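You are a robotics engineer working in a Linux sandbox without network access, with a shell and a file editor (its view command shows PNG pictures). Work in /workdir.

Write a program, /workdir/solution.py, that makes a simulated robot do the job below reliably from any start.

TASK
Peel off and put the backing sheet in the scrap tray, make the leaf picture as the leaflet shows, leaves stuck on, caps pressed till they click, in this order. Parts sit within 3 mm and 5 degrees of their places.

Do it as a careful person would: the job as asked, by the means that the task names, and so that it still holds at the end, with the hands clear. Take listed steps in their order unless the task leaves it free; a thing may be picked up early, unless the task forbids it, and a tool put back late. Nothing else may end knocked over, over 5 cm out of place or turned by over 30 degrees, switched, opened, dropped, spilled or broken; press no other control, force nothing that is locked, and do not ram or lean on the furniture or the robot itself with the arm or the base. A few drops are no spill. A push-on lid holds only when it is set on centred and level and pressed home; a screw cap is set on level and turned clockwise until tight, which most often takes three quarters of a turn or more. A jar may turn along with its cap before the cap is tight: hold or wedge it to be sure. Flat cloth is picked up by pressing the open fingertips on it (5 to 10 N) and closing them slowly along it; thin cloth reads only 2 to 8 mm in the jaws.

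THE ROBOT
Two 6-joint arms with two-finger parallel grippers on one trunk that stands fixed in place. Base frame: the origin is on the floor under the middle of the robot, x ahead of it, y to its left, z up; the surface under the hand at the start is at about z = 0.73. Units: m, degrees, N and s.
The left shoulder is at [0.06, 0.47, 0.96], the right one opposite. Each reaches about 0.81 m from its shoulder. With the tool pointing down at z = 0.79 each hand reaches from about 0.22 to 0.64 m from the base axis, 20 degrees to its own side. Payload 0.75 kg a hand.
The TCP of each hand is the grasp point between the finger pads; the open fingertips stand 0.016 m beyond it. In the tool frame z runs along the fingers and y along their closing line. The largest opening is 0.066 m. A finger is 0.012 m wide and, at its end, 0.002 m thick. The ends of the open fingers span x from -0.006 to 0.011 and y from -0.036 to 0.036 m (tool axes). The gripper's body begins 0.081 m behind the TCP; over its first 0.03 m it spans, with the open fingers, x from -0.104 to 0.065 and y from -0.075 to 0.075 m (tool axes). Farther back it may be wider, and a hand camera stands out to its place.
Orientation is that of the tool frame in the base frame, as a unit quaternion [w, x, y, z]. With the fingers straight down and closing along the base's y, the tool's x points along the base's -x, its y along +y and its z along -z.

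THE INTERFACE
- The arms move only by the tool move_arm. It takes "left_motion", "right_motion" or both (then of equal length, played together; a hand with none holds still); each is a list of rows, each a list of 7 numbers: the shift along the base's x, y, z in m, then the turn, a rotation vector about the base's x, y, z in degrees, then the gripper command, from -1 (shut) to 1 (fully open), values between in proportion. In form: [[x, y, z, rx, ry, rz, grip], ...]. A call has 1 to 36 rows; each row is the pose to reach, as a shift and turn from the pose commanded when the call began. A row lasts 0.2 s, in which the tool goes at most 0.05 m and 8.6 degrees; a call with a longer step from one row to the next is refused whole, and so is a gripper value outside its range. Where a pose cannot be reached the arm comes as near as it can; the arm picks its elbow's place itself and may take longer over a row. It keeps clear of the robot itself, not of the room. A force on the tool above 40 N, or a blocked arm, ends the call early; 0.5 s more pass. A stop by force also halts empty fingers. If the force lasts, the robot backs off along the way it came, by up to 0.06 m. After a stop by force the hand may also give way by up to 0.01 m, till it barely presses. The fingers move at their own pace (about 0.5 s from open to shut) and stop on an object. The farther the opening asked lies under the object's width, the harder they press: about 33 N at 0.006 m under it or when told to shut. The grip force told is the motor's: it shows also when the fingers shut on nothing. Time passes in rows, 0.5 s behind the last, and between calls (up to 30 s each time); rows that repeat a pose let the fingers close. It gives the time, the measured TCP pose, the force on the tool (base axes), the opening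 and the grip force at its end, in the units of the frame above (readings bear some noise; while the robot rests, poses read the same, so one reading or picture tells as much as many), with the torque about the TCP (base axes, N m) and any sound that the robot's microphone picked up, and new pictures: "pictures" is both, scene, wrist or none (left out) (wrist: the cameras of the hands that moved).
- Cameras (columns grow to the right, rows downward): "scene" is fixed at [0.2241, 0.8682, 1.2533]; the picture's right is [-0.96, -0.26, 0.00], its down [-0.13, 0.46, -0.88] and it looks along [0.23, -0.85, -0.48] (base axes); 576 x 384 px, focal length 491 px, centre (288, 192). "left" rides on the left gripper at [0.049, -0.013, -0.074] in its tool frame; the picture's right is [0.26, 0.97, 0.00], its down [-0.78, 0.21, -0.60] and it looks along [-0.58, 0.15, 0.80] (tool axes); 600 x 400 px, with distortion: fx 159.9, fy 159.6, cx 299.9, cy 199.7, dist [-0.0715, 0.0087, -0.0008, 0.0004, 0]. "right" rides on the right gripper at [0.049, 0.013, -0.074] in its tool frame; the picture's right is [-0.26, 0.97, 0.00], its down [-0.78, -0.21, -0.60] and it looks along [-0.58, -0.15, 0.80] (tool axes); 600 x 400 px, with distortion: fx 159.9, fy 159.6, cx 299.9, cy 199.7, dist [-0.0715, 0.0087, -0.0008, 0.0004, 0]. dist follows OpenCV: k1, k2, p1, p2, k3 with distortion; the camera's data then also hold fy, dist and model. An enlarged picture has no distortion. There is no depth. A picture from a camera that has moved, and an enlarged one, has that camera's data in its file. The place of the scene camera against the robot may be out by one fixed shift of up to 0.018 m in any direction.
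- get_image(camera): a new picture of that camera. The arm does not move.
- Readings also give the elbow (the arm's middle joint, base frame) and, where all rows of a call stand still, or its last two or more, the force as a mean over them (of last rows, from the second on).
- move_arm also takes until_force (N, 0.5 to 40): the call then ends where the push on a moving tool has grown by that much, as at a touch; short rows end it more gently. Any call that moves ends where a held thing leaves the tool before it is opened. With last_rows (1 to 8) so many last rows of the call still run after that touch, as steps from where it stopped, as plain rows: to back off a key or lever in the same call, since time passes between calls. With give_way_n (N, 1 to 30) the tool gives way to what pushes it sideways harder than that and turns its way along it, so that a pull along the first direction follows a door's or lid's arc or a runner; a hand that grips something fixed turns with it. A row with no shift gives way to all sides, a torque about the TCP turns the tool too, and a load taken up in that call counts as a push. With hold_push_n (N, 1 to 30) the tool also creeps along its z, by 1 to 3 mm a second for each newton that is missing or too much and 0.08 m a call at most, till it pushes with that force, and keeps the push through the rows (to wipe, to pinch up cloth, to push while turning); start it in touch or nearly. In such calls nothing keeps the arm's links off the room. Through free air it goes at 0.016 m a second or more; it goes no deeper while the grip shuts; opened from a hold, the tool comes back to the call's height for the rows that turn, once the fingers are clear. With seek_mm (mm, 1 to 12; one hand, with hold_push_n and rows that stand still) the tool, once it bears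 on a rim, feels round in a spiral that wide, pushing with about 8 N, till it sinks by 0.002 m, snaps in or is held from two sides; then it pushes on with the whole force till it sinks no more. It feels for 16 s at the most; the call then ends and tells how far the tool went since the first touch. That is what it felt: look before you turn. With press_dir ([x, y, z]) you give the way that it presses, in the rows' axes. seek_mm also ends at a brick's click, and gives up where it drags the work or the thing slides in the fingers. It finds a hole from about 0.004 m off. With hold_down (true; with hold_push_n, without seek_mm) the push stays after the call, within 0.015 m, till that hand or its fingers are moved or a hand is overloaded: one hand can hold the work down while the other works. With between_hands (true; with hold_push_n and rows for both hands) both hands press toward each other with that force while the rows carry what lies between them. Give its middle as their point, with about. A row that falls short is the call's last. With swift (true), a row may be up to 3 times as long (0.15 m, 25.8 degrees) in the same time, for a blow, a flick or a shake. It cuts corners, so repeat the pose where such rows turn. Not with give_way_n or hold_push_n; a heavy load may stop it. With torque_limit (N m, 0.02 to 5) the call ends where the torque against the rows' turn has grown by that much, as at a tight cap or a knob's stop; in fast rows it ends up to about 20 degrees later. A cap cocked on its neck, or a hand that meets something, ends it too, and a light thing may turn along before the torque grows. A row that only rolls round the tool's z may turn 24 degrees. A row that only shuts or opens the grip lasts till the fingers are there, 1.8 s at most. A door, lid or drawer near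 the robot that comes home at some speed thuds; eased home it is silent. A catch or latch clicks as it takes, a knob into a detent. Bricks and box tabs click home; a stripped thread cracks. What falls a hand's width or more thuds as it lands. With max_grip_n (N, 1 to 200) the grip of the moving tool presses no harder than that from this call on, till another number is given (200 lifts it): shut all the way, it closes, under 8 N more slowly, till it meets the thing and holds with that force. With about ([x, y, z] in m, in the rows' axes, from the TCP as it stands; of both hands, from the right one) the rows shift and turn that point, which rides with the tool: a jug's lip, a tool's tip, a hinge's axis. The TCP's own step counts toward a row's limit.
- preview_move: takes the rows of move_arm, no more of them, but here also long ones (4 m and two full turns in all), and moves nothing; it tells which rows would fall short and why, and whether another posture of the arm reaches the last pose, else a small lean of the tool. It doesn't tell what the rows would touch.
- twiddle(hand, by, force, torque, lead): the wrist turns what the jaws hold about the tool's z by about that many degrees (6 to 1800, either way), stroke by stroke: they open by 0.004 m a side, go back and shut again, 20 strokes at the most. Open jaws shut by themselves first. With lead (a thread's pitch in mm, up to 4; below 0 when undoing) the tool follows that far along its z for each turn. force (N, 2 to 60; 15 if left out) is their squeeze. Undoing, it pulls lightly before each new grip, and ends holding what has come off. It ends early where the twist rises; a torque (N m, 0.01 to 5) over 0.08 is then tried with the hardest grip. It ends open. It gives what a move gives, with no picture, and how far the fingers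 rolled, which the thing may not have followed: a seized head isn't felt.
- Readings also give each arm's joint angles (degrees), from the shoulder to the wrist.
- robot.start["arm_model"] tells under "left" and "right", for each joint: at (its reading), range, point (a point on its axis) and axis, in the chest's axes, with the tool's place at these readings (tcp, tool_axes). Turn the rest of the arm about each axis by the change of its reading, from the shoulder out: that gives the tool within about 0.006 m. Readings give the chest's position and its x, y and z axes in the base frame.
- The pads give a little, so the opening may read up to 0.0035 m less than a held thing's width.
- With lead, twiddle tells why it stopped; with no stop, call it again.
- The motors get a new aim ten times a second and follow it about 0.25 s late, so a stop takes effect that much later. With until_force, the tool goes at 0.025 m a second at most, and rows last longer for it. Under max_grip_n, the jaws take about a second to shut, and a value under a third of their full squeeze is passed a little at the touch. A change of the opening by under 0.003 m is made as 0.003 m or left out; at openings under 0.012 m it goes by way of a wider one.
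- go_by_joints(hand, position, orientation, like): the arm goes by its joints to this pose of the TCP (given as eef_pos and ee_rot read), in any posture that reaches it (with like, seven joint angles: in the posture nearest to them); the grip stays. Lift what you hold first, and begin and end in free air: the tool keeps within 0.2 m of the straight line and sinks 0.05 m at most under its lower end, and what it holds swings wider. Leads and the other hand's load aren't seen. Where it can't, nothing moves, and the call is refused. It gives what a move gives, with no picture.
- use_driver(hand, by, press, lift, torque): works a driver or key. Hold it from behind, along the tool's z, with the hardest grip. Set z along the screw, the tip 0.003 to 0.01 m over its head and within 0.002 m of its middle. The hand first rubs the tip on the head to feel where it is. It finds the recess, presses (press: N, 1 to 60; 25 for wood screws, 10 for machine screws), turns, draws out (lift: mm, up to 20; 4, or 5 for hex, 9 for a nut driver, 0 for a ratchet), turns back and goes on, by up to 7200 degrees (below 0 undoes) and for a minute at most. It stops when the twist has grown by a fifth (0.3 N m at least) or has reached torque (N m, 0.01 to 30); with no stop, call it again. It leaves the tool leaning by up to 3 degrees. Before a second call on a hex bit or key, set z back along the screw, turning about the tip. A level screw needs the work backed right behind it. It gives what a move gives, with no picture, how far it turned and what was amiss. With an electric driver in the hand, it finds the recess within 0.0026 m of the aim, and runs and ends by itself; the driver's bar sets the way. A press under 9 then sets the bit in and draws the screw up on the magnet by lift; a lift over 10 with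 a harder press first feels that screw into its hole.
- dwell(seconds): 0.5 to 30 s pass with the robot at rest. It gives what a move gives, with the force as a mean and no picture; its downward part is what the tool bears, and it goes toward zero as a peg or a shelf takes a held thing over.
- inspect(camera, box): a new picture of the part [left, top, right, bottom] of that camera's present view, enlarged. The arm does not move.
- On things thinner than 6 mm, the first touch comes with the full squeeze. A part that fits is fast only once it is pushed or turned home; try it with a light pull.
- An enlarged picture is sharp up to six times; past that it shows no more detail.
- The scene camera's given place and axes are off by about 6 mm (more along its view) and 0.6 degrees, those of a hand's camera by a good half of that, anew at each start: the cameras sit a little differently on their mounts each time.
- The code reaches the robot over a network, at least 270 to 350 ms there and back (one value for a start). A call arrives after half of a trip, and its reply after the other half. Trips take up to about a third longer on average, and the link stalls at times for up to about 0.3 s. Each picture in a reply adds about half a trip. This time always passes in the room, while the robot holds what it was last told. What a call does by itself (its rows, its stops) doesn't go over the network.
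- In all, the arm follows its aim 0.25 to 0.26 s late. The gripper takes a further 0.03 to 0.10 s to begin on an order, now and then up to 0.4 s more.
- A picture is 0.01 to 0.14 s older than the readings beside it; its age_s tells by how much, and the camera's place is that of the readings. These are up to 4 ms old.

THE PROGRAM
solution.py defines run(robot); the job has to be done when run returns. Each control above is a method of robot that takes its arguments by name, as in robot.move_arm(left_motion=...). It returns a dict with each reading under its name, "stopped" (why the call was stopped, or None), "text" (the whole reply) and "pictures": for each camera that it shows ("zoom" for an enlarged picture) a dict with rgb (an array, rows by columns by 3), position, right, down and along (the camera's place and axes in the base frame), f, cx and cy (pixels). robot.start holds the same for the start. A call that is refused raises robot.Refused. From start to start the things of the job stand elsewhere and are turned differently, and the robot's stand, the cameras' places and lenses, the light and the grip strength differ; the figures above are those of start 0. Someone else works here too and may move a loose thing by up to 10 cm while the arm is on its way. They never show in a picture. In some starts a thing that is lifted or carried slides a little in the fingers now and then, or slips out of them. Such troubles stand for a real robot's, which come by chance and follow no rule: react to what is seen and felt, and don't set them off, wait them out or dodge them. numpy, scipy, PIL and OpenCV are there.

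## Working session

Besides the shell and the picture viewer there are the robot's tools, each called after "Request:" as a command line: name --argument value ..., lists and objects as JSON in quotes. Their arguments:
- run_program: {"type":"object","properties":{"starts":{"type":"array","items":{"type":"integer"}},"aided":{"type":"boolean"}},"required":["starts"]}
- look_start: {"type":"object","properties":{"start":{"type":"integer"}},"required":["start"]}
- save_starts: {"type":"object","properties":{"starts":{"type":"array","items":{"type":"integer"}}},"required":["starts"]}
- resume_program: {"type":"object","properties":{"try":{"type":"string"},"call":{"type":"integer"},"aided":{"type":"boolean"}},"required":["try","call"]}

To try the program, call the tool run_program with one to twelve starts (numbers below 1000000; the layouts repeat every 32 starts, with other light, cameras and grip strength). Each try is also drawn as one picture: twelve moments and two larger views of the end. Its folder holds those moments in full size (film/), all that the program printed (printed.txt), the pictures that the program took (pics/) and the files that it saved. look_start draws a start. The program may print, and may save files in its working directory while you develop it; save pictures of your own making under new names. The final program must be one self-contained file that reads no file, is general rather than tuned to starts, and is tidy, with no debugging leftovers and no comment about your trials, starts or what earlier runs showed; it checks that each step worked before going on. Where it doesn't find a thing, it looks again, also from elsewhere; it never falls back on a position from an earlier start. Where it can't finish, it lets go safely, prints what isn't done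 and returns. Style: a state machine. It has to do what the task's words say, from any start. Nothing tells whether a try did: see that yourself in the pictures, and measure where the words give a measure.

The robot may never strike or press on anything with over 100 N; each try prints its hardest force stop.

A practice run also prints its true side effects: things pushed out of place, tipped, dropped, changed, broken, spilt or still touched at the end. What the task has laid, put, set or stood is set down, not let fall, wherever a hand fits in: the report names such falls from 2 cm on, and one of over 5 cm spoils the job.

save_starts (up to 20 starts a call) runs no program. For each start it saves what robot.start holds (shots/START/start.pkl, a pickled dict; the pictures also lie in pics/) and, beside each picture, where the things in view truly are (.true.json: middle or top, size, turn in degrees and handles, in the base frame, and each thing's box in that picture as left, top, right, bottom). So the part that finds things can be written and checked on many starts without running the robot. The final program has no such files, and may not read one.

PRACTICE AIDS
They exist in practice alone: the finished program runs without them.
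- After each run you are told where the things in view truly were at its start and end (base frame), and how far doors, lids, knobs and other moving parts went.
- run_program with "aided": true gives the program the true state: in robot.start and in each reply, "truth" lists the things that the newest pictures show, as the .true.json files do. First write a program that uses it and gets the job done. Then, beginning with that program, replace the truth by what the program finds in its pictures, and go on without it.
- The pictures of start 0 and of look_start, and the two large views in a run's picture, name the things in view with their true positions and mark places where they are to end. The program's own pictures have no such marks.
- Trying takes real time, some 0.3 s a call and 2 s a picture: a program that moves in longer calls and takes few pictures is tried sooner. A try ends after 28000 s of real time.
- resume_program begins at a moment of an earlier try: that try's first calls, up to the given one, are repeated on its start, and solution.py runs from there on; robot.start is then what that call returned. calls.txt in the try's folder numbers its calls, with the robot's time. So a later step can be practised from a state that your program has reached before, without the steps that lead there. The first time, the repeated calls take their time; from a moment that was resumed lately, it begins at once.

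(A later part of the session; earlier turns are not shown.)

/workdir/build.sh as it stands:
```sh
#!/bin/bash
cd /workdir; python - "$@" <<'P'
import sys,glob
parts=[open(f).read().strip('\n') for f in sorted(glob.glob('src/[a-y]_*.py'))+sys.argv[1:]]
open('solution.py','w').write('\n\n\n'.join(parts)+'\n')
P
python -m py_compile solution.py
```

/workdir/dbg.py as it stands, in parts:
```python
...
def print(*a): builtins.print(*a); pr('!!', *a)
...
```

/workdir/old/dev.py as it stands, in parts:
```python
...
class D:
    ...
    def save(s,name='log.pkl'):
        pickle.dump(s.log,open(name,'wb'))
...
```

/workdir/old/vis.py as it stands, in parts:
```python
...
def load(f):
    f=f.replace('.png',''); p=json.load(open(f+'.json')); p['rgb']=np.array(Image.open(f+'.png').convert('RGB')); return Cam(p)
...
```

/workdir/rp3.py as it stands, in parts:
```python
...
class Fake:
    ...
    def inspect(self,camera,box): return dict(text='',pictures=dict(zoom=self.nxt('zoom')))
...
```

```bash
cd /workdir; cp solution.py old/solution_final_062.py; cp -r src old/src_062; cat src/f_scene.py; grep -n "class Cap" -A70 src/d_parts.py; ./build.sh dbg.py; ls runs/062_start253/pics | tail -5; ls runs/062_start253/pics | wc -l
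```

```text
# ---------------------------------------------------------------- what lies where

def snapshot(things):
    return [(thing, dict(vars(thing))) for thing in things]


def restore(states):
    for thing, state in states:
        vars(thing).update(state)


def best_of(things, trials):
    """Runs each trial from the same state of the things, and keeps the state after the one that scores highest."""
    start, results = snapshot(things), []
    for trial in trials:
        restore(start)
        results.append((trial(), snapshot(things)))
    score, states = max(results, key=lambda result: result[0], default=(0, start))
    restore(states)
    return score


def match_of(parts, unseen=0.0):
    """The share of their edges in sight that the last fit found; a few edges count for little."""
    in_sight = sum(part.in_sight for part in parts)
    return (sum(part.support for part in parts) + unseen * max(60 - in_sight, 0)) / max(in_sight, 60)


class Scene:
    """The parts of the job. Those in known lie at a known place, and are followed in every picture."""

    def __init__(self):
        self.mat, self.board, self.stands = Mat(), Board(), Stands()
        self.panel, self.sheet, self.tray, self.frame = Panel(), Sheet(), Tray(), Frame()
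        self.leaves = [Leaf(*row) for row in DESIGN]
        self.pins, self.caps = [Pin(corner) for corner in CORNERS], [Cap() for _ in CORNERS]
        self.known, self.failed_reaches = [], []

    def note(self, part, pose, spread, base=None):
        part.put(pose, spread, base)
        if part not in self.known:
            self.known.append(part)

    def forget(self, part):
        if part in self.known:
            self.known.remove(part)

    def doubt(self, part):
        """Has a loose part looked for anew; one on the panel is found with the panel."""
        if part.base is None:
            self.forget(part)

    def loose(self, parts):
        return [part for part in parts if part.base is None]

    @property
    def on_panel(self):
        """The panel and all that rides on it."""
        return [part for part in self.known if self.panel in (part, part.base)]

    def loosen_panel(self, shift, yaw):
        """The panel may have gone about this far, and what rides on it as far as its play allows."""
        self.panel.loosen(lying(shift, yaw))
        for part in self.on_panel:
            part.loosen(part.play)

    def obstacles(self, but=None):
        """All that stands up from the table, other than this part and what rides on it."""
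        return [part for part in (self.board, self.stands, *self.known) if but is None or but not in (part, part.base)]

    def floor(self, points, margin=0.0, but=None):
        """The height of the highest thing within the margin of each point."""
        heights = [np.where(part.distance(points) < margin, part.top, TABLE_Z) for part in self.obstacles(but)]
        if self.tray in self.known:
            heights.append(np.where(self.tray.contains(points), self.tray.top - self.tray.depth, TABLE_Z))
        return np.max(heights, 0)

    def crowding(self, tools, part):
        """0 where the open fingers have room round the part, 1 where they would touch something else.

        It is in between where a reach with much the same tilt has failed."""
        points = tools[..., None](gripper_points(part.gap))
        room = np.min([np.where(points[..., 2] < other.top + 0.0005, other.distance(points), 1).min(-1)
                       for other in self.obstacles(part)], 0)
        failures = sum((length(tools.p - tool.p) < 0.03) & (np.abs(tilt_of(tools) - tilt_of(tool)) < 15 * DEG)
                       for tool in self.failed_reaches)
        return np.maximum(np.clip(1 - room / 0.005, 0, 2), 0.85 * (1 - 0.6 ** failures))

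    def on_table(self, points):
        """Whether the points lie on the job's own table, in front of the leaflet."""
        local = self.mat.pose.inverse()(points)
        return (local[..., 0] > -0.264) & (local[..., 0] < 0.16) & (np.abs(local[..., 1]) < 0.42)

    def look(self, hand, *focus):
        """Updates the hand, what it holds and all that it sees; each focus holds points to be enlarged."""
        views = [hand.picture()] + [hand.zoom(points) for points in focus]
        held = [hand.held] if hand.held else []
        if hand.held and hand.held is not self.sheet:
            self._follow_held(hand, views)
        elif hand.held:
            hand.held.pose = hand.pose @ hand.hold
        best_of([hand, *views, *self.known], self._trials(hand, views, held))
        return views

    def _trials(self, hand, views, screens):
        """A fit from what is known; if the mat or the panel then match badly, also one that doubts it."""
        yield lambda: self._follow(hand, views, screens, 0)
        if not hand.located or (self.mat.in_sight > 40 and self.mat.match < 0.4):
            yield lambda: 0.85 * self._follow(hand, views, screens, 0.4) * (self.mat.match > 0.5)
        elif match_of(self.on_panel, unseen=1) < 0.4:
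            yield lambda: 0.85 * self._follow(hand, views, screens, 0.2) * (match_of(self.on_panel) > 0.45)

    def _follow(self, hand, views, screens, doubt):
        """Fits the hand and the known parts. Parts that don't show where they should have no say, and stay."""
        hand.doubt(doubt)
        before, sight = [(part, part.local, part.spread) for part in self.known], snapshot([hand, *views])
        if doubt:
            self.loosen_panel(doubt * 0.01, doubt * 3 * DEG)
        for part in self.loose(self.known[1:]):
            part.loosen(lying(0.0003, 0.2 * DEG * (part not in self.caps)))
        priors, tries = snapshot(self.known), 60 if doubt else 12
        hand.fit(views, self.known, screens, tries)
        strays = [part for part in self.known
                  if max(other.match for other in self.known if part in (other, other.base)) < 0.25]
        for part, local, spread in before:
            if part in strays:
                part.local, part.spread = local, spread
        if sum(part.in_sight for part in strays) > 40:
            restore(sight + [(part, state) for part, state in priors if part not in strays])
            hand.fit(views, [part for part in self.known if part not in strays], screens + strays, tries)
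        return sum(part.support for part in self.known)

    def _follow_held(self, hand, views):
        part, axes = hand.held, np.kron(np.eye(2), hand.pose.R)

        def fit(factor):
            part.put(hand.pose @ part.gripped(hand.hold), axes @ part.slack * factor)
            fit_edges(views[1:] or views, [part])
            return part.match - 0.02 * factor

        best_of([part], [lambda: fit(1), lambda: fit(6)])
        if part.match > part.least_match:
            hand.hold = hand.pose.inverse() @ part.pose
        part.pose = hand.pose @ hand.hold

    def find_mat(self, hand):
        """Looks for the mat with the panel on it, and ties the frame of the scene to it."""
        view, mat, panel = hand.picture(), self.mat, self.panel

        def fit(guess):
            mat.put(guess.levelled(MAT_Z), lying(0.03, 4 * DEG))
            panel.put(guess.levelled(MAT_Z + panel.thick), lying(0.002, 1 * DEG), mat)
            hand.fit([view], [mat, panel], tries=40)
            return (mat.match + panel.match) / 2 * (min(mat.in_sight, panel.in_sight) > 45)

        guesses = search(view, [mat, panel], np.array([0.53, 0, MAT_Z + 0.003]), 0.25)
        if best_of([hand, view, mat, panel], [lambda: 0.45] + [partial(fit, guess) for guess in guesses]) <= 0.45:
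            return False
        self.note(mat, mat.pose, spread_of())
        for part in (self.board, self.stands):
            part.put(mat.pose @ part.place, spread_of())
        self.note(panel, panel.pose, lying(0.003, 1.5 * DEG))
        for pin in self.pins:
            self.note(pin, panel.pose @ pin.place, lying(0.0002, 0), panel)
        self.note(self.sheet, panel.pose, spread_of(), panel)
        return True

    def find_panel(self, view):
        """Checks that the panel, with all that rides on it, matches the view; if not, looks for it nearby."""
        panel, before, riders = self.panel, self.panel.pose, self.on_panel
        if match_of(riders, unseen=0.7) > 0.3:
            return True

        def fit(guess):
            panel.put(guess.levelled(before.p[2]), lying(0.005, 3 * DEG))
            panel.pose = panel.nearest_to(before)
            fit_edges([view], riders)
            return match_of(riders)

        top = self.frame if self.frame.base else panel
        guesses = search(view, [top], top.pose.p, 0.13)
        return best_of(riders, [lambda: 0.45] + [partial(fit, guess) for guess in guesses]) > 0.45

    def find(self, hand, part, view, centre, half, hints=()):
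        """Looks for the part in the view, within half of the centre, and notes how it lies."""
        self.forget(part)
        eye = view.pose.p
        for guess in [*part.guesses(view, centre, half), *hints]:
            if not self.on_table(guess.p) or self._taken(part, eye, guess.p):
                continue
            large = part.half * view.focal[0] / length(guess.p - eye) > 35 or part.half > 0.05
            close = view if large else hand.zoom(guess.p + CORNERS * (part.half + 0.008))
            stances = self._stances(part, eye, guess, hints)
            trials = [partial(self._fit_stance, part, close, *stance) for stance in stances]
            if best_of([part], [lambda: part.least_match] + trials) > part.least_match:
                self.note(part, part.pose, part.spread)
                return True
        return False

    def _stances(self, part, eye, guess, hints):
        """The ways in which the part may rest where it seems to show. A lean that was seen before counts as likely."""
        for seed in [guess] + [hint for hint in hints if 0.002 < length(hint.p - guess.p) < 0.012]:
            for axes, height, spread, oddness in part.stances(seed):
                yield from ((Pose(point, axes), height, spread, oddness) for point in self._rests(eye, seed.p, height))
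        if part in (self.frame, *self.leaves):
            spread = spread_of((0.003, 0.003, 0), (3 * DEG, 3 * DEG, 4 * DEG))
            yield from ((pose, 0, spread, 0.05) for pose in self._leanings(part, eye, guess))
            yield from ((hint, 0, spread / 2, -0.1) for hint in hints if hint.lean > 3 * DEG)

    def _taken(self, part, eye, point):
        """Whether another small part is known to lie on the line of sight to the point."""
        return any(length(crossing(point[None], eye, other.pose.p[2]) - other.pose.p[:2]) < max(other.half, 0.012)
                   for other in self.known if other.half < 0.05 and other.half * 4 > part.half)

    def _rests(self, eye, point, height):
        """The points on a line of sight that lie at this height over something, or nearly over it."""
        levels = np.unique(np.round(self.floor(point + lattice(*[np.arange(-0.03, 0.031, 0.003)] * 2)), 3))
        points = eye + times((levels + height - eye[2]) / (point[2] - eye[2]), point - eye)
        return points[np.abs(self.floor(points[:, None] + CORNERS * 0.004) - levels[:, None]).min(1) < 0.001]

    def _leanings(self, part, eye, guess):
        """The poses on a line of sight in which a flat part lies across other things.

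        It rests on the lowest plane that clears them all; near an edge it may tip either way."""
        poses = {}
        for lever in (0 * UP, *CORNERS * 0.003):
            pose = guess
            for _ in range(3):
                points = pose(part.underside)
                terms = np.c_[(points - pose.p)[:, :2], np.ones(len(points))]
                plane = linprog(lever + UP, -terms, -self.floor(points), bounds=(None, None)).x
                normal, z = unit(UP - plane * [1, 1, 0]), plane[2] + part.thick
                pose = Pose((*crossing(guess.p[None], eye, z)[0], z), turn(np.cross(UP, normal)) @ turn(UP * guess.yaw))
            if pose.lean > 2 * DEG or z > self.floor(pose.p) + part.thick + 0.002:
                poses[tuple(np.round(normal * 10))] = pose
        return poses.values()

    def _fit_stance(self, part, view, pose, height, spread, oddness):
        """The part may seem a little nearer or farther than it is; where its height is given, it ends at that."""
        sight = unit(pose.p - view.pose.p)
        part.put(pose, np.c_[spread, np.r_[0.003 * sight, 0, 0, 0]])
        fit_edges([view], [part], screens=self.known, tries=6)
        score = part.support / max(part.in_sight, 36) + part.evidence(view) - oddness
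        if not spread[2].any():
            part.put(part.pose.shifted(sight * (pose.p[2] - part.pose.p[2]) / sight[2]), spread * 0.3)
        return score - part.misfit(self.floor, pose.p[2] - height)
359:class Cap(Part):
360-    """Its origin is its middle, and its z points to its closed end."""
361-
362-    name, half, thick, symmetry, least_match = "cap", 0.0075, 0.006, 10 * DEG, 0.3
363-    holds, hold_costs, gap = pads_at(0 * UP, 0, TILTS, 0.004), tilt_cost(TILTS), 0.028
364-    slack = spread_of((0.0003, 0.0001, 0.0003), (0, 1.5 * DEG, 0))
365-    profile = MM * np.array([(7.37, -5.9), (7.37, 3.9), (4.4, 5.9)])
366-
367-    @property
368-    def contrast(self):
369-        """When it lies upside down, its flat end may glare."""
370-        glare = self.pose.lean > 150 * DEG
371-        return np.array([[0.0, 0.0, 0.0, 1.0], [0.0, -0.3 - 0.5 * glare, -0.5 * glare, 0.0]])
372-
373-    def distance(self, points):
374-        return length((points - self.pose.p)[..., :2]) - self.half - 0.002 * np.sin(self.pose.lean)
375-
376-    @property
377-    def top(self):
378-        return self.pose.p[2] + self.thick
379-
380-    def silhouette(self, eye):
381-        return turned_outline(self.profile, eye, 0.001)
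382-
383-    def evidence(self, view):
384-        return self._hole_seen(view) - 0.7 * self._brass_outside(view)
385-
386-    def _brass_outside(self, view):
387-        """The share of its outline that has brass on the outer side."""
388-        edges = self.edges_in(view)
389-        if not len(edges):
390-            return 0.0
391-        blueness = view.sample(view.project(edges.points + times([[-0.0015], [0.0012]], edges.outward)))[..., 3]
392-        inner, outer = np.median(blueness, 1)
393-        return np.mean(blueness[1] < min(0.6 * inner + 0.4 * outer, 0.8 * outer))
394-
395-    def _hole_seen(self, view):
396-        hole = Hole(self.pose @ Pose(-UP * self.thick))
397-        if unit(hole.pose.inverse()(view.pose.p))[2] > -0.25:
398-            return 0.0
399-        fit_edges([view], [hole], tries=4)
400-        return (hole.match - 0.45) * min(hole.in_sight / 12, 1)
401-
402-    def covers(self, points, eye):
403-        return length(np.cross(unit(points - eye), self.pose.p - eye)) < 0.009
404-
405-    def guesses(self, view, centre, half):
406-        """Brass is the least blue thing on the table."""
407-        points, colours, seen = view.from_above(np.r_[centre[:2], BOARD_Z + 0.003], half + 0.02, 0.001)
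408-        blueness = cv2.morphologyEx(gaussian_filter(colours[..., 3], 0.8), cv2.MORPH_OPEN, disc(3))
409-        depth = seen * (1 - blueness / np.maximum(cv2.morphologyEx(blueness * seen, cv2.MORPH_CLOSE, disc(15)), 1))
410-        scale = np.maximum(0.14, 0.5 * maximum_filter(gaussian_filter(depth, 2.0), 31))
411-        shape = gaussian_filter(np.clip(depth / scale - 0.5, 0, 1), 5.5)
412-        likely = (gaussian_filter(depth, 4.0) > 0.17) & (np.abs(points - centre)[..., :2].max(-1) < half)
413-        return [Pose(points[index]) for index in peaks(shape, 15, 0.3, 200) if likely[index]][:12]
414-
415-    def stances(self, guess):
416-        def leaning(lean, count):
417-            return turn(times(np.arange(count) * 2 * np.pi / count, UP)) @ turn(LEFT * lean)
418-
419-        return ([(np.eye(3), self.thick, lying(0.003, 0), 0.0), (turn(LEFT * np.pi), self.thick, lying(0.003, 0), 0.03)]
420-                + [(axes, self.half, lying(0.002, 18 * DEG), 0.08) for axes in leaning(np.pi / 2, 8)]
421-                + [(axes, 0.009, spread_of(0.002, (0.15, 0.15, 0)), 0.1) for axes in leaning(35 * DEG, 6)])
422-
423-    def misfit(self, floor, level):
424-        """It can't reach into something higher, overhang an edge, or lean on nothing."""
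425-        rise = floor(self.pose.p + CORNERS * 0.004) - level
426-        rim = self.pose(ring_edges(self.half, -self.thick, 24).points)
427-        unborne = 10 * DEG < self.pose.lean < 60 * DEG and floor(rim[rim[:, 2].argmax()], 0.004) < level + 0.003
428-        return np.mean(0.4 * (rise > 0.002) + 0.1 * (rise < -0.002)) + 0.25 * unborne
429-
911_zoom.png
912_right.json
912_right.png
913_zoom.json
913_zoom.png
614
```

Request:
run_program --starts '[253]' --aided false

```text
start 253: the program ran to its end; ended at 1145 s after 838 calls; force stops 0; side effects: none; picture: runs/063_start253/film.png
truly, at the start (base frame, m): backing sheet middle [0.46, -0.028, 0.761], turned -90.0 degrees; scrap tray top [0.46, -0.273, 0.743], turned -90.0 degrees; inked leaf middle [0.29, 0.017, 0.75], turned -102.0 degrees; inked leaf middle [0.29, 0.107, 0.75], turned -75.0 degrees; inked leaf middle [0.29, -0.163, 0.75], turned -82.0 degrees; inked leaf middle [0.29, -0.073, 0.75], turned -110.0 degrees; window frame middle [0.46, 0.222, 0.743], turned -88.0 degrees; corner cap middle [0.216, 0.108, 0.739], turned 63.0 degrees; corner cap middle [0.258, 0.312, 0.745], turned -150.0 degrees; corner cap middle [0.217, -0.178, 0.736], turned -45.0 degrees; corner cap middle [0.317, -0.305, 0.745], turned 83.0 degrees; picture work board middle [0.4, -0.028, 0.738], turned -90.0 degrees; scrap tray middle [0.46, -0.273, 0.749], turned -90.0 degrees; foil panel middle [0.46, -0.028, 0.751], turned -90.0 degrees
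truly, at the end (base frame, m): backing sheet middle [0.46, -0.275, 0.758], turned -89.0 degrees; scrap tray top [0.46, -0.273, 0.743], turned -90.0 degrees; inked leaf middle [0.501, 0.012, 0.749], turned -65.0 degrees; inked leaf middle [0.5, -0.07, 0.749], turned -115.0 degrees; inked leaf middle [0.418, 0.011, 0.749], turned -50.0 degrees; inked leaf middle [0.418, -0.07, 0.749], turned -125.0 degrees; window frame middle [0.46, -0.028, 0.75], turned -90.0 degrees; corner cap middle [0.543, 0.054, 0.76], turned 39.0 degrees; corner cap middle [0.377, 0.054, 0.76], turned -150.0 degrees; corner cap middle [0.542, -0.112, 0.76], turned -46.0 degrees; corner cap middle [0.376, -0.112, 0.76], turned 109.0 degrees; leaf pane middle [0.396, 0.458, 0.739], turned 0.0 degrees; leaf pane middle [0.394, 0.542, 0.739], turned -94.0 degrees; leaf pane middle [0.502, 0.446, 0.739], turned 144.0 degrees; leaf pane middle [0.495, 0.524, 0.739], turned 38.0 degrees; scrap tray middle [0.46, -0.273, 0.749], turned -90.0 degrees
The leaf picture is finished.
```

```bash
cd /workdir; awk '/PRESS_CAP/{c++} c>=1' runs/063_start253/out.txt | cut -c1-230 | head -230
```

```text
PRESS_CAP c397 t567.4 
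  REACH_FOR c397 t567.4 cap left cost 0.89 tilt -24>-30 head -0>42 to [-114.  132.    8.] y-138 l27
      look 138 l [-0.  -0.4  0.2 -0.1 -0.1  0.1] cap0.72/76 
    find cap 0.81/53 [-245.  136.   -2.] y-177 l31 0.6s
      look 140 l [ 0.1 -0.4 -0.5 -0.1 -0.1  0.1] cap0.72/83 
      look 142 l [-0.3  0.3  0.2  0.1 -0.  -0. ] cap0.73/85 
    picked gap 0.0139 [ 0.2  0.   0.5 -2.2  0.2 -2.9]
      look 144 l [ 0.8 -0.9 -0.8  0.   0.   0.3] red0.70/45 ora0.74/58 fra0.96/42 cap0.89/14 H[ 0.   0.  -0.  -0.   0.2 -0. ]
      look 146 l [-0.2  0.2  0.3  0.1  0.3 -0.1] red0.74/36 ora0.74/55 fra0.97/41 cap0.91/14 H[ 0.   0.  -0.  -0.   0.3 -0. ]
      look 148 l [ 0.3  0.2  0.2 -0.1 -0.  -0. ] red0.71/64 ora0.63/81 fra0.98/28 
    find cap 0.75/48 [-112.  134.    5.] y-0 l0 1.2s
PRESS_CAP c431 t615.1 
  REACH_FOR c431 t615.1 cap right cost 0.00 tilt 0>0 head 30>51 to [-122. -124.   20.] y51 l0
      look 150 r [ 0.1 -0.4  0.   0.  -0.1 -0.1] cap0.66/76 scr0.73/37 bac0.45/40 
    find cap 0.84/52 [-143. -277.    5.] y-0 l0 0.7s
      look 152 r [ 0.1 -0.  -0.1  0.  -0.1 -0.2] scr0.54/34 cap0.61/82 
      look 154 r [ 0.2  0.2  0.1 -0.   0.   0. ] scr0.57/35 bac0.91/26 cap0.60/83 
    picked gap 0.0139 [ 1.2 -0.  -0.2  0.   0.2  0.3]
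      look 156 r [-0.4  0.2  0.  -0.  -0.   0.4] pin0.53/19 scr0.33/67 bac0.92/78 cap0.97/12 H[-0.1 -0.2 -0.3  0.   1.6 -0. ]
      look 158 r [-0.2 -0.   0.1  0.1 -0.   0.1] scr0.33/62 bac0.89/81 cap0.88/21 H[ 0.6  0.  -1.7  0.   3.  -0. ]
      look 160 r [-0.8 -0.7 -0.4 -0.1  0.1  0.1] scr0.38/61 bac0.88/76 cap0.87/21 H[ 0.6  0.  -1.7  0.   3.  -0. ]
      look 162 r [ 0.1 -0.   0.4 -0.  -0.   0. ] scr0.37/61 bac0.90/78 cap0.88/21 H[ 0.6 -0.  -1.7  0.   3.1 -0. ]
    sink 9 [-0.1 -0.4 11.4 -1.   0.7 -0. ] [ 2.3  2.2  6.5  0.6 -0.5  0.2]
      look 164 r [-0.   0.1 -0.5  0.   0.   0.1] scr0.38/60 bac0.89/75 cap0.91/20 H[ 1.3  0.  -3.   0.   6.9 -0. ]
    sink 7 [-0.7 -1.2 11.9 -3.   2.4 -0.1] [ 0.8  1.5  8.5 -0.1  0.3 -0.2]
      look 166 r [-0.1 -0.2  0.1  0.  -0.   0. ] scr0.38/59 bac0.94/72 cap0.92/20 H[ 1.4  0.  -3.   0.   7.  -0. ]
      look 168 r [ 0.1  0.2  0.2  0.  -0.   0. ] scr0.39/60 bac0.94/70 cap0.88/21 H[ 1.4  0.  -3.1  0.   7.  -0. ]
    sink 12 [-0.   0.1 11.9 -0.5  0.6  0.1] [ 0.9  1.1  0.9 -0.4  0.4  0.1]
     press 18 [ 0.2 -0.1  0.5  0.4 -0.4  0.4] [6.2, 5.7, 7.1]
     press 26 [ 0.1  0.1 -0.2 -0.1  0.   0.2] [0.6, -0.2, 26.8]
   REPLY 530 738.6 ['heard: snap']
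     press 33 [-0.7 -0.6 -0.1  0.2  0.  -0.1] [1.3, 1.1, 22.2]
      look 170 r [-0.5 -0.1 -0.   0.1  0.1  0.1] scr0.47/64 bac0.91/84 red0.21/35 pur0.52/35 fra0.85/45 cap0.44/48 
PRESS_CAP c535 t743.9 
  REACH_FOR c535 t743.9 cap left cost 0.13 tilt -12>-12 head 30>31 to [-122.   42.   20.] y31 l0
      look 172 l [ 0.2 -0.3  0.2 -0.2  0.  -0.1] cap0.76/71 
    find cap 0.83/50 [-202.  340.    5.] y-0 l0 1.3s
      look 174 l [ 0.2 -0.4  0.2 -0.   0.1  0.2] cap0.74/80 
      look 176 l [-0.2 -0.  -0.  -0.   0.1  0. ] cap0.73/83 
    picked gap 0.0141 [ 0.6  0.  -0.2 -0.   0.1  0.2]
      look 178 l [-0.  -0.5  0.6 -0.1 -0.  -0.2] pin0.66/18 gre0.61/76 ora0.51/62 pur0.63/84 fra0.92/59 cap0.73/11 H[ 0.1  0.2 -0.2 -0.   0.2 -0. ]
      look 180 l [ 0.3 -0.1  0.3 -0.   0.  -0. ] gre0.65/72 ora0.48/40 pur0.63/88 fra0.96/56 cap0.92/15 H[ 0.1  0.2 -0.6 -0.   1.6 -0. ]
    sink 11 [ 0.5  0.1 11.5 -0.7  1.3 -0.1] [ 0.1 -0.6  1.1 -0.6  0.2  0.1]
   REPLY 574 799.0 ['heard: snap']
     press 18 [-0.6 -0.3 -1.5 -0.2 -0.1 -0.1] [-3.2, 4.8, 20.0]
      look 182 l [-0.1  0.3 -0.4 -0.  -0.  -0. ] mat0.99/36 gre0.66/27 ora0.46/53 pur0.71/88 fra0.95/51 cap0.71/46 
PRESS_CAP c579 t804.2 
  REACH_FOR c579 t804.2 cap left cost 0.28 tilt 30>30 head 20>-39 to [44. 43. 20.] y-39 l0
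      look 184 l [ 0.8 -1.   0.4 -0.1 -0.2  0.2] mat0.93/62 red0.30/28 ora0.49/49 fra0.73/37 cap0.80/83 
    find cap 0.84/54 [-110.  134.    5.] y-0 l0 1.2s
      look 186 l [ 0.1  0.1 -0.7  0.2 -0.  -0.3] ora0.23/35 cap0.56/33 cap0.61/83 
      look 188 l [-0.1 -0.1  0.1 -0.1  0.1  0.2] cap0.67/85 
    picked gap 0.0139 [-0.   0.   0.9 -0.  -1.  -0. ]
      look 190 l [ 0.7  0.  -0.3 -0.1 -0.2  0.1] mat0.98/37 pin0.67/21 red0.63/89 gre0.31/42 fra0.84/42 cap0.98/16 H[ 0.2  0.1 -0.1  0.   1.  -0. ]
      look 192 l [-0.1 -0.1 -0.1 -0.2 -0.   0.1] mat0.97/39 pin0.36/9 bac0.66/36 red0.64/80 gre0.35/28 pur0.35/26 fra0.82/47 cap0.84/19 H[ 0.5  0.  -0.9  0.  -0.1 -0. ]
      look 194 l [-0.  -0.   0.  -0.1  0.   0.1] mat0.98/39 pin0.39/9 bac0.69/33 red0.66/78 gre0.29/33 fra0.79/45 cap0.78/19 H[ 0.5  0.  -0.9  0.  -0.2 -0. ]
    sink 8 [ 0.2  0.3 11.  -1.2 -0.9  0.3] [ 0.8 -1.2  6.8 -1.  -1.2 -0.2]
      look 196 l [ 0.1 -0.   0.1 -0.1 -0.1 -0. ] mat0.90/38 pin0.17/5 bac0.67/33 red0.64/83 gre0.28/32 fra0.78/45 cap0.78/20 H[ 0.5 -0.  -0.9  0.  -0.2 -0. ]
      look 198 l [-0.9  0.7 -0.7  0.2  0.2 -0. ] mat0.95/39 pin0.20/5 bac0.66/32 red0.67/81 gre0.35/30 fra0.82/46 cap0.77/18 H[ 0.4 -0.  -1.   0.  -0.3 -0. ]
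      look 200 l [-0.5  0.  -0.3  0.1  0.2 -0.1] mat0.93/39 pin0.17/8 bac0.70/36 red0.67/77 gre0.34/30 fra0.80/45 cap0.80/18 H[ 0.2 -0.  -1.1  0.  -0.3 -0. ]
    sink 9 [-0.4  0.2 10.7 -0.4 -1.  -0.2] [ 0.7 -0.3  2.  -1.  -0.7 -0.3]
   REPLY 665 907.6 ['heard: snap']
     press 18 [ 0.4  0.2 -1.5  0.1  0.1 -0.2] [0.6, -1.6, 19.5]
      look 202 l [ 0.1 -0.3  0.8 -0.2 -0.1 -0.1] mat0.99/54 red0.70/92 pur0.52/31 fra0.84/59 cap0.57/51 
PRESS_CAP c670 t913.5 
  REACH_FOR c670 t913.5 cap right cost 0.56 tilt -30>-30 head 0>0 to [-162. -198.    5.] y-0 l0
      look 204 r [-0.8  0.4  0.4  0.1  0.2 -0.1] cap0.68/69 scr0.33/32 
    find cap 0.78/48 [-244. -149.   -4.] y-0 l0 0.7s
      look 206 r [ 0.   0.2 -0.6 -0.   0.  -0.1] pur0.02/29 cap0.50/72 
      look 208 r [-0.   0.3  0.7  0.1  0.1  0. ] cap0.48/76 
    picked gap 0.0139 [-1.4 -0.   1.8  0.2 -0.3 -0.3]
      look 210 r [ 1.  -1.3  0.7 -0.1  0.1  0.2] gre0.05/40 fra0.59/39 cap0.89/18 H[-0.2 -0.  -0.2 -0.   0.4 -0. ]
      look 212 r [ 0.   0.1  0.2 -0.   0.1  0.1] gre0.02/37 fra0.56/42 cap0.96/18 H[ 0.1 -0.1 -0.7 -0.   0.5 -0. ]
      look 214 r [ 0.4 -0.  -0.3  0.1 -0.   0.1] scr0.37/26 bac0.59/27 
    find cap 0.78/48 [-162. -199.    5.] y-0 l0 1.2s
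  REACH_FOR c722 t981.4 cap right cost 0.05 tilt 6>6 head 50>50 to [  45. -125.   20.] y50 l0
      look 216 r [-0.9 -0.8  0.  -0.1  0.2 -0.1] scr0.71/75 gre0.08/30 fra0.66/34 cap0.73/77 
    find cap 0.85/53 [-163. -198.    5.] y-0 l0 0.7s
      look 218 r [-0.   0.2  0.1  0.1 -0.1  0. ] scr0.72/73 bac0.36/26 gre0.04/26 fra0.72/38 cap0.64/80 
      look 220 r [-0.9  0.7 -0.3  0.2  0.2  0. ] scr0.69/66 bac0.39/26 fra0.57/32 cap0.59/83 
    picked gap 0.0141 [ 0.1  0.   0.  -0.1  0.2 -0.5]
      look 222 r [ 0.1  2.6  0.8 -0.1 -0.3  0.2] mat0.94/27 pin0.38/19 scr0.91/65 bac0.94/44 gre0.41/103 ora0.21/50 pur0.24/26 fra0.89/61 cap0.76/12 H[-0.1 -0.  -0.  -0.   0.   0. ]
      look 224 r [-0.5 -0.3 -0.2 -0.1  0.2  0. ] mat0.92/29 scr0.96/72 bac0.96/51 gre0.31/74 ora0.18/59 pur0.27/48 fra0.86/59 cap0.71/21 H[ 0.3 -0.3 -0.8 -0.   1.6  0. ]
      look 226 r [ 0.2  0.1  0.4 -0.   0.1 -0. ] mat0.93/29 scr0.79/72 bac0.96/50 gre0.31/75 ora0.17/52 pur0.25/43 fra0.84/59 cap0.73/20 H[ 0.6  0.  -1.6 -0.  -0.1  0. ]
      look 228 r [ 0.2 -0.  -0.1 -0.   0.   0. ] mat0.94/29 scr0.96/70 bac0.96/49 gre0.34/75 ora0.17/52 pur0.32/41 fra0.85/59 cap0.70/22 H[ 0.8 -0.  -1.5 -0.   0.   0. ]
    sink 11 [ 0.1 -0.6 10.2  0.4 -0.5  0.1] [ 0.7  1.   1.6  0.8 -0.3  0.3]
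   REPLY 778 1058.3 ['heard: snap']
     press 18 [ 0.3  0.1 -1.1 -0.1  0.   0.2] [-7.1, -5.3, 20.6]
      look 230 r [-0.1 -0.6  0.2 -0.   0.1 -0. ] mat0.90/45 scr0.97/77 bac0.96/53 gre0.42/103 ora0.41/77 pur0.54/46 fra0.81/66 cap0.59/49 
PRESS_CAP c783 t1063.5 
CENTRE_PANEL c783 t1063.5 
      look 232 r [-0.7 -1.4 -0.4 -0.1  0.4 -0.1] mat0.90/175 scr0.50/177 bac0.75/155 red0.43/151 gre0.47/147 ora0.52/162 pur0.42/176 fra0.85/119 
  REACH_FOR c787 t1071.3 frame right cost 0.21 tilt 24>24 head 1>0 to [-1.  1. 14.] y0 l0
      look 234 r [-0.4 -0.3 -0.6 -0.2  0.2 -0.2] mat0.96/80 scr0.40/96 bac0.52/90 red0.52/50 gre0.41/48 ora0.55/198 pur0.40/176 fra0.66/156 cap0.64/50 
      look 236 r [ 0.2 -0.  -0.1 -0.1 -0.  -0.1] mat0.95/51 scr0.25/59 bac0.58/57 gre0.37/28 ora0.62/186 pur0.40/170 fra0.68/89 cap0.50/30 
      look 238 r [-0.1  0.4 -0.2  0.2  0.1  0.1] mat0.88/50 scr0.42/49 bac0.53/55 gre0.31/28 ora0.61/188 pur0.31/167 fra0.79/80 cap0.48/32 
      before fingers 0 believed [-37.  -41.2   0.    0.    0.    0.4] hand [400.8 -72.  765.1] 
      after fingers [ 0.5  0.2  0.3  0.1  0.  -0.1] 0.011 
      before fingers 0.022 believed [-0.7  0.3  0.   0.   0.  -0.1] hand [437.4 -31.4 765.1] 
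      after fingers [-0.9  0.8 -0.1  0.1  0.1  0. ] 0.022 
      look 239 r [-1.1  1.3 -1.2  0.2  0.2  0.3] scr0.59/78 bac0.69/76 red0.44/39 gre0.50/38 ora0.53/95 pur0.49/80 fra0.88/83 
  SLID [-2.2  0.9  0.   0.   0.   0.2] 
CENTRE_PANEL c807 t1100.0 
      look 241 r [-0.3 -0.8  0.2 -0.1  0.1 -0.1] mat0.89/227 scr0.57/181 bac0.69/154 red0.44/125 gre0.49/136 ora0.62/180 pur0.54/163 fra0.92/174 
  REACH_FOR c811 t1105.0 frame right cost 0.20 tilt 24>24 head 0>0 to [ 0.  1. 14.] y0 l0
      look 243 r [ 0.   0.4  0.1  0.1  0.1 -0.1] scr0.31/112 bac0.69/55 red0.54/49 gre0.50/53 ora0.57/200 pur0.48/170 fra0.81/157 cap0.52/47 
      look 245 r [-0.1 -0.4 -0.4 -0.1  0.   0. ] scr0.34/60 bac0.54/26 ora0.65/188 pur0.46/172 fra0.87/89 cap0.64/30 
      look 247 r [ 0.3 -0.  -0.1  0.1 -0.  -0.1] scr0.32/48 gre0.32/28 ora0.68/192 pur0.41/173 fra0.92/84 cap0.47/32 
      before fingers 0 believed [-2.1  0.3  0.   0.   0.   0. ] hand [437.5 -31.1 765.8] 
      after fingers [ 0.1 -0.   0.2 -0.  -0.  -0. ] 0.011 
      before fingers 0.022 believed [-0.3 -0.9  0.   0.   0.  -0. ] hand [439.3 -32.5 766.1] 
      after fingers [-0.  -0.   0.1  0.1  0.   0. ] 0.022 
      look 248 r [-0.4  0.1  0.4  0.1 -0.  -0.1] mat0.96/49 scr0.60/77 bac0.68/82 red0.38/42 gre0.49/39 ora0.58/98 pur0.47/81 fra0.87/79 
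  SLID [-0.7 -0.6  0.   0.   0.  -0. ] 
CENTRE_PANEL c831 t1132.1 
      look 250 r [ 0.2 -0.2  0.5  0.1 -0.1 -0.1] mat0.87/227 scr0.59/179 bac0.65/156 red0.42/122 gre0.50/133 ora0.63/179 pur0.53/158 fra0.91/176 
CHECK c835 t1137.3 
      look 252 r [ 0.   0.   0.3  0.  -0.  -0. ] mat0.88/224 scr0.59/177 bac0.68/151 red0.47/129 gre0.49/132 ora0.64/175 pur0.54/160 fra0.93/177 cap0.54/28 
    placed panel 0.32 [-0.4 -0.9 -0.1]
    placed red leaf 0.25 [0.7 0.2 0.7]
    placed green leaf 0.23 [-0.3 -0.6  0.4]
    placed orange leaf 0.37 [-0.6 -0.9  0.4]
    placed purple leaf 0.20 [-0.4 -0.5  0. ]
    placed frame 0.19 [0.4 0.4 0.1]
!! The leaf picture is finished.
END t 1144.4 calls 838 real 590 cpu 76
```

```bash
cd /workdir; sed -n 555,600p runs/062_start253/calls.txt | tr '\n' ';'; ls runs/062_start253/pics | grep png | awk -F_ '$1>600 && $1<760' | tr '\n' ' '; cat runs/062_start253/pics/912_right.json
```

```text
555 775.5 s move_arm;556 776.5 s move_arm;557 777.6 s move_arm;558 778.6 s move_arm;559 779.1 s inspect;560 781.0 s move_arm;561 782.1 s move_arm;562 783.2 s move_arm;563 784.3 s move_arm;564 785.3 s move_arm;565 786.4 s move_arm;566 787.4 s move_arm;567 788.6 s move_arm;568 789.1 s inspect;569 791.2 s move_arm;570 792.2 s move_arm;571 793.3 s move_arm;572 794.3 s move_arm;573 795.3 s move_arm;574 796.4 s move_arm;575 797.5 s move_arm;576 798.8 s move_arm;577 800.2 s move_arm;578 801.2 s move_arm;579 802.3 s move_arm;580 803.4 s move_arm;581 804.5 s move_arm;582 805.6 s move_arm;583 806.7 s move_arm;584 807.2 s inspect;585 809.1 s move_arm;586 810.2 s move_arm;587 811.3 s move_arm;588 812.3 s move_arm;589 813.4 s move_arm;590 814.5 s move_arm;591 815.6 s move_arm;592 816.6 s move_arm;593 817.7 s move_arm;594 818.7 s move_arm;595 819.8 s move_arm;596 822.2 s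 move_arm;597 823.7 s move_arm;598 825.8 s move_arm;599 827.4 s move_arm;600 828.5 s move_arm;605_left.png 606_zoom.png 611_left.png 613_zoom.png 621_left.png 622_zoom.png 637_left.png 638_zoom.png 655_left.png 656_zoom.png 661_right.png 662_zoom.png 665_right.png 666_zoom.png 673_right.png 674_zoom.png 678_right.png 679_zoom.png 686_right.png 687_zoom.png 692_right.png 693_zoom.png 700_right.png 701_zoom.png 704_right.png 705_zoom.png 713_right.png 714_zoom.png 717_right.png 718_zoom.png 719_zoom.png 720_zoom.png 723_right.png 724_zoom.png 728_right.png 729_zoom.png 736_right.png 737_zoom.png 740_right.png 741_zoom.png 749_right.png 750_zoom.png 752_right.png 753_zoom.png {"position": [0.3681, -0.0199, 0.967], "right": [0.2196, 0.9722, 0.0811], "down": [0.5698, -0.1953, 0.7982], "along": [0.7919, -0.1291, -0.5968], "f": 159.9, "cx": 299.9, "cy": 199.7, "fy": 159.6, "dist": [-0.0715, 0.0087, -0.0008, 0.0004, 0], "model": "radial", "age_s": 0.029}
```

```bash
cd /workdir; python - <<'P'
from PIL import Image
import json
d='runs/062_start253/pics/'
names=['661_right','662_zoom','665_right','666_zoom','673_right','674_zoom','678_right','679_zoom','686_right','687_zoom','692_right','693_zoom']
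W=Image.new('RGB',(4*450,3*300))
for i,n in enumerate(names):
    W.paste(Image.open(d+n+'.png').convert('RGB').resize((450,300)),((i%4)*450,(i//4)*300))
W.save('/tmp/m.png')
import glob
for f in sorted(glob.glob(d+'*_right.json')):
    k=int(f.split('/')[-1].split('_')[0])
    if k>=655:
        j=json.load(open(f)); print(k,j['position'],j['along'])
P
cat > solution.py <<'P'
def run(robot):
    print(robot.start['text'])
    r = robot.get_image(camera='right'); 
    r = robot.inspect(camera='right', box=[200,80,400,213])
    r = robot.get_image(camera='scene')
    print(r['text'])
P
```

```text
661 [0.2152, -0.1679, 0.8683] [0.0958, -0.1688, -0.981]
665 [0.2212, -0.1648, 0.8495] [0.0915, -0.1514, -0.9842]
673 [0.2218, -0.1653, 0.8723] [0.0921, -0.1487, -0.9846]
678 [0.2214, -0.1646, 0.8466] [0.0913, -0.1531, -0.984]
686 [0.2207, -0.1646, 0.8705] [0.085, -0.1575, -0.9839]
692 [0.2221, -0.1641, 0.8459] [0.0862, -0.1573, -0.9838]
700 [0.2226, -0.1645, 0.8688] [0.0805, -0.1591, -0.984]
704 [0.2222, -0.1642, 0.8468] [0.0784, -0.1595, -0.9841]
713 [0.2683, -0.1001, 1.0748] [0.7292, 0.0103, -0.6842]
717 [0.2407, -0.1146, 1.0065] [0.6605, -0.1398, -0.7377]
723 [0.2218, -0.1663, 0.8721] [0.0947, -0.1529, -0.9837]
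728 [0.2214, -0.165, 0.846] [0.0932, -0.1551, -0.9835]
736 [0.2214, -0.1651, 0.8706] [0.0882, -0.1553, -0.984]
740 [0.2229, -0.1646, 0.8464] [0.0797, -0.1594, -0.984]
749 [0.2218, -0.1654, 0.8703] [0.0781, -0.1608, -0.9839]
752 [0.2243, -0.1642, 0.8465] [0.0702, -0.1563, -0.9853]
760 [0.2228, -0.1641, 0.8707] [0.0755, -0.1594, -0.9844]
764 [0.2233, -0.1636, 0.8459] [0.0783, -0.159, -0.9841]
772 [0.2683, -0.0986, 1.0737] [0.7241, 0.001, -0.6896]
776 [0.2396, -0.1152, 1.0084] [0.6593, -0.1397, -0.7388]
783 [0.2222, -0.1654, 0.8711] [0.0913, -0.1565, -0.9835]
788 [0.2224, -0.1649, 0.8464] [0.0775, -0.1588, -0.9843]
796 [0.223, -0.1647, 0.8706] [0.0828, -0.1591, -0.9838]
800 [0.2222, -0.1632, 0.8467] [0.0807, -0.1595, -0.9839]
808 [0.2235, -0.1644, 0.8702] [0.0744, -0.1591, -0.9845]
812 [0.2238, -0.1631, 0.8452] [0.0712, -0.1614, -0.9843]
821 [0.2241, -0.1636, 0.8683] [0.0689, -0.1707, -0.9829]
824 [0.2234, -0.1635, 0.8478] [0.0713, -0.1704, -0.9827]
833 [0.3654, -0.0175, 0.9477] [0.7761, -0.1537, -0.6115]
837 [0.3306, -0.0547, 0.8505] [0.8547, -0.1515, -0.4966]
841 [0.3279, -0.0553, 0.8266] [0.849, -0.1529, -0.5058]
846 [0.3276, -0.0561, 0.8134] [0.8525, -0.1413, -0.5032]
856 [0.3651, -0.0179, 0.8794] [0.8453, -0.1572, -0.5106]
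859 [0.3669, -0.0203, 0.9645] [0.7916, -0.1172, -0.5997]
864 [0.4511, -0.1171, 0.8603] [0.1159, 0.8051, -0.5816]
868 [0.4484, -0.1176, 0.832] [0.1368, 0.8065, -0.5752]
874 [0.4477, -0.1172, 0.8207] [0.1372, 0.8014, -0.5823]
881 [0.4509, -0.1139, 0.8886] [0.1258, 0.8053, -0.5795]
884 [0.3679, -0.0202, 0.9627] [0.8088, -0.1161, -0.5765]
888 [0.3695, -0.0184, 0.8477] [0.8503, -0.1568, -0.5024]
891 [0.3685, -0.0168, 0.8269] [0.8492, -0.1543, -0.505]
897 [0.3679, -0.0168, 0.8134] [0.8483, -0.1562, -0.5059]
907 [0.3674, -0.0163, 0.8815] [0.8472, -0.1641, -0.5055]
910 [0.3682, -0.0201, 0.9659] [0.7915, -0.1289, -0.5974]
912 [0.3681, -0.0199, 0.967] [0.7919, -0.1291, -0.5968]
```

View /tmp/m.png

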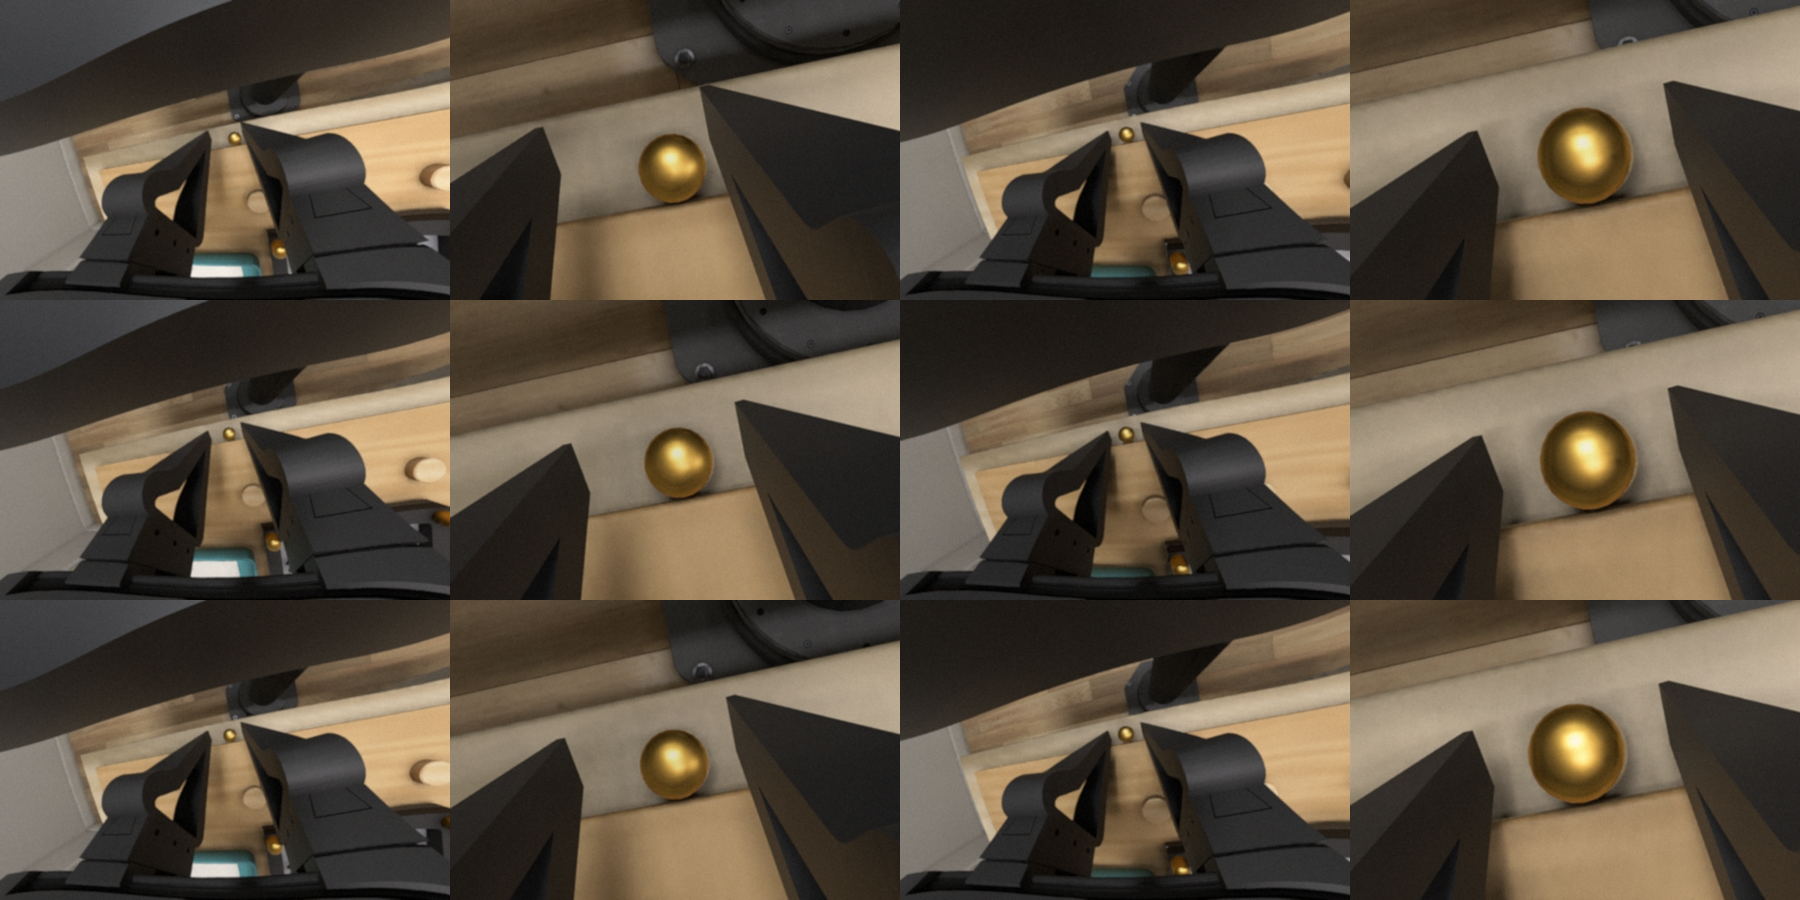

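Request:
resume_program --try "062_start253" --call 641 --aided true

```text
start 253: the program ran to its end; ended at 892 s after 3 calls; force stops 0; side effects: picture board is still touched; picture: runs/064_start253/film.png
truly, at the start (base frame, m): backing sheet middle [0.46, -0.028, 0.761], turned -90.0 degrees; scrap tray top [0.46, -0.273, 0.743], turned -90.0 degrees; inked leaf middle [0.29, 0.017, 0.75], turned -102.0 degrees; inked leaf middle [0.29, 0.107, 0.75], turned -75.0 degrees; inked leaf middle [0.29, -0.163, 0.75], turned -82.0 degrees; inked leaf middle [0.29, -0.073, 0.75], turned -110.0 degrees; window frame middle [0.46, 0.222, 0.743], turned -88.0 degrees; corner cap middle [0.216, 0.108, 0.739], turned 63.0 degrees; corner cap middle [0.258, 0.312, 0.745], turned -150.0 degrees; corner cap middle [0.217, -0.178, 0.736], turned -45.0 degrees; corner cap middle [0.317, -0.305, 0.745], turned 83.0 degrees; picture work board middle [0.4, -0.028, 0.738], turned -90.0 degrees; scrap tray middle [0.46, -0.273, 0.749], turned -90.0 degrees; foil panel middle [0.46, -0.028, 0.751], turned -90.0 degrees
truly, at the end (base frame, m): backing sheet middle [0.46, -0.275, 0.758], turned -90.0 degrees; scrap tray top [0.46, -0.273, 0.743], turned -90.0 degrees; inked leaf middle [0.46, -0.024, 0.749], turned -64.0 degrees; inked leaf middle [0.461, -0.106, 0.749], turned -114.0 degrees; inked leaf middle [0.378, -0.026, 0.749], turned -49.0 degrees; inked leaf middle [0.379, -0.107, 0.749], turned -124.0 degrees; window frame middle [0.419, -0.065, 0.75], turned -89.0 degrees; corner cap middle [0.501, 0.019, 0.76], turned 32.0 degrees; corner cap middle [0.335, 0.016, 0.76], turned -150.0 degrees; corner cap middle [0.217, -0.178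, 0.736], turned -45.0 degrees; corner cap middle [0.338, -0.15, 0.76], turned 106.0 degrees; foil panel middle [0.42, -0.065, 0.751], turned -89.0 degrees; picture work board middle [0.4, -0.028, 0.738], turned -90.0 degrees; scrap tray middle [0.46, -0.273, 0.749], turned -90.0 degrees; leaf pane middle [0.396, 0.458, 0.739], turned 0.0 degrees; leaf pane middle [0.394, 0.542, 0.739], turned -94.0 degrees
time_s: 890.5
left_eef_pos: [0.285, 0.4527, 0.9901]
left_ee_rot: [0.005, -0.036, 0.999, 0.017]
left_contact_force: [0.0, 0.9, -0.5]
left_ft_torque: [-0.01, -0.01, -0.03]
left_finger_gap: 0.066
left_grasp_force: 0.0
left_joint angles: [6.1, -24.0, 0.0, 127.2, -2.0, 76.6, 10.6]
left_elbow: [-0.0069, 0.4769, 1.258]
right_eef_pos: [0.2254, -0.179, 0.7502]
right_ee_rot: [-0.274, -0.004, 0.962, -0.008]
right_contact_force: [-3.7, -7.3, 29.4]
right_ft_torque: [-0.67, 0.03, 0.17]
right_finger_gap: 0.0288
right_grasp_force: 3.1
right_joint angles: [47.4, 36.7, 0.0, 108.1, 25.4, 61.2, 29.4]
right_elbow: [0.214, -0.3031, 1.1649]
right joints allow a turn about the tool's z of: [140.0, -200.0]
chest position: [-0.0, -0.0, 0.9601]
chest axes: [[1.0, 0.0, 0.0003], [0.0, 1.0, 0.0], [-0.0003, 0.0, 1.0]]
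taken
```

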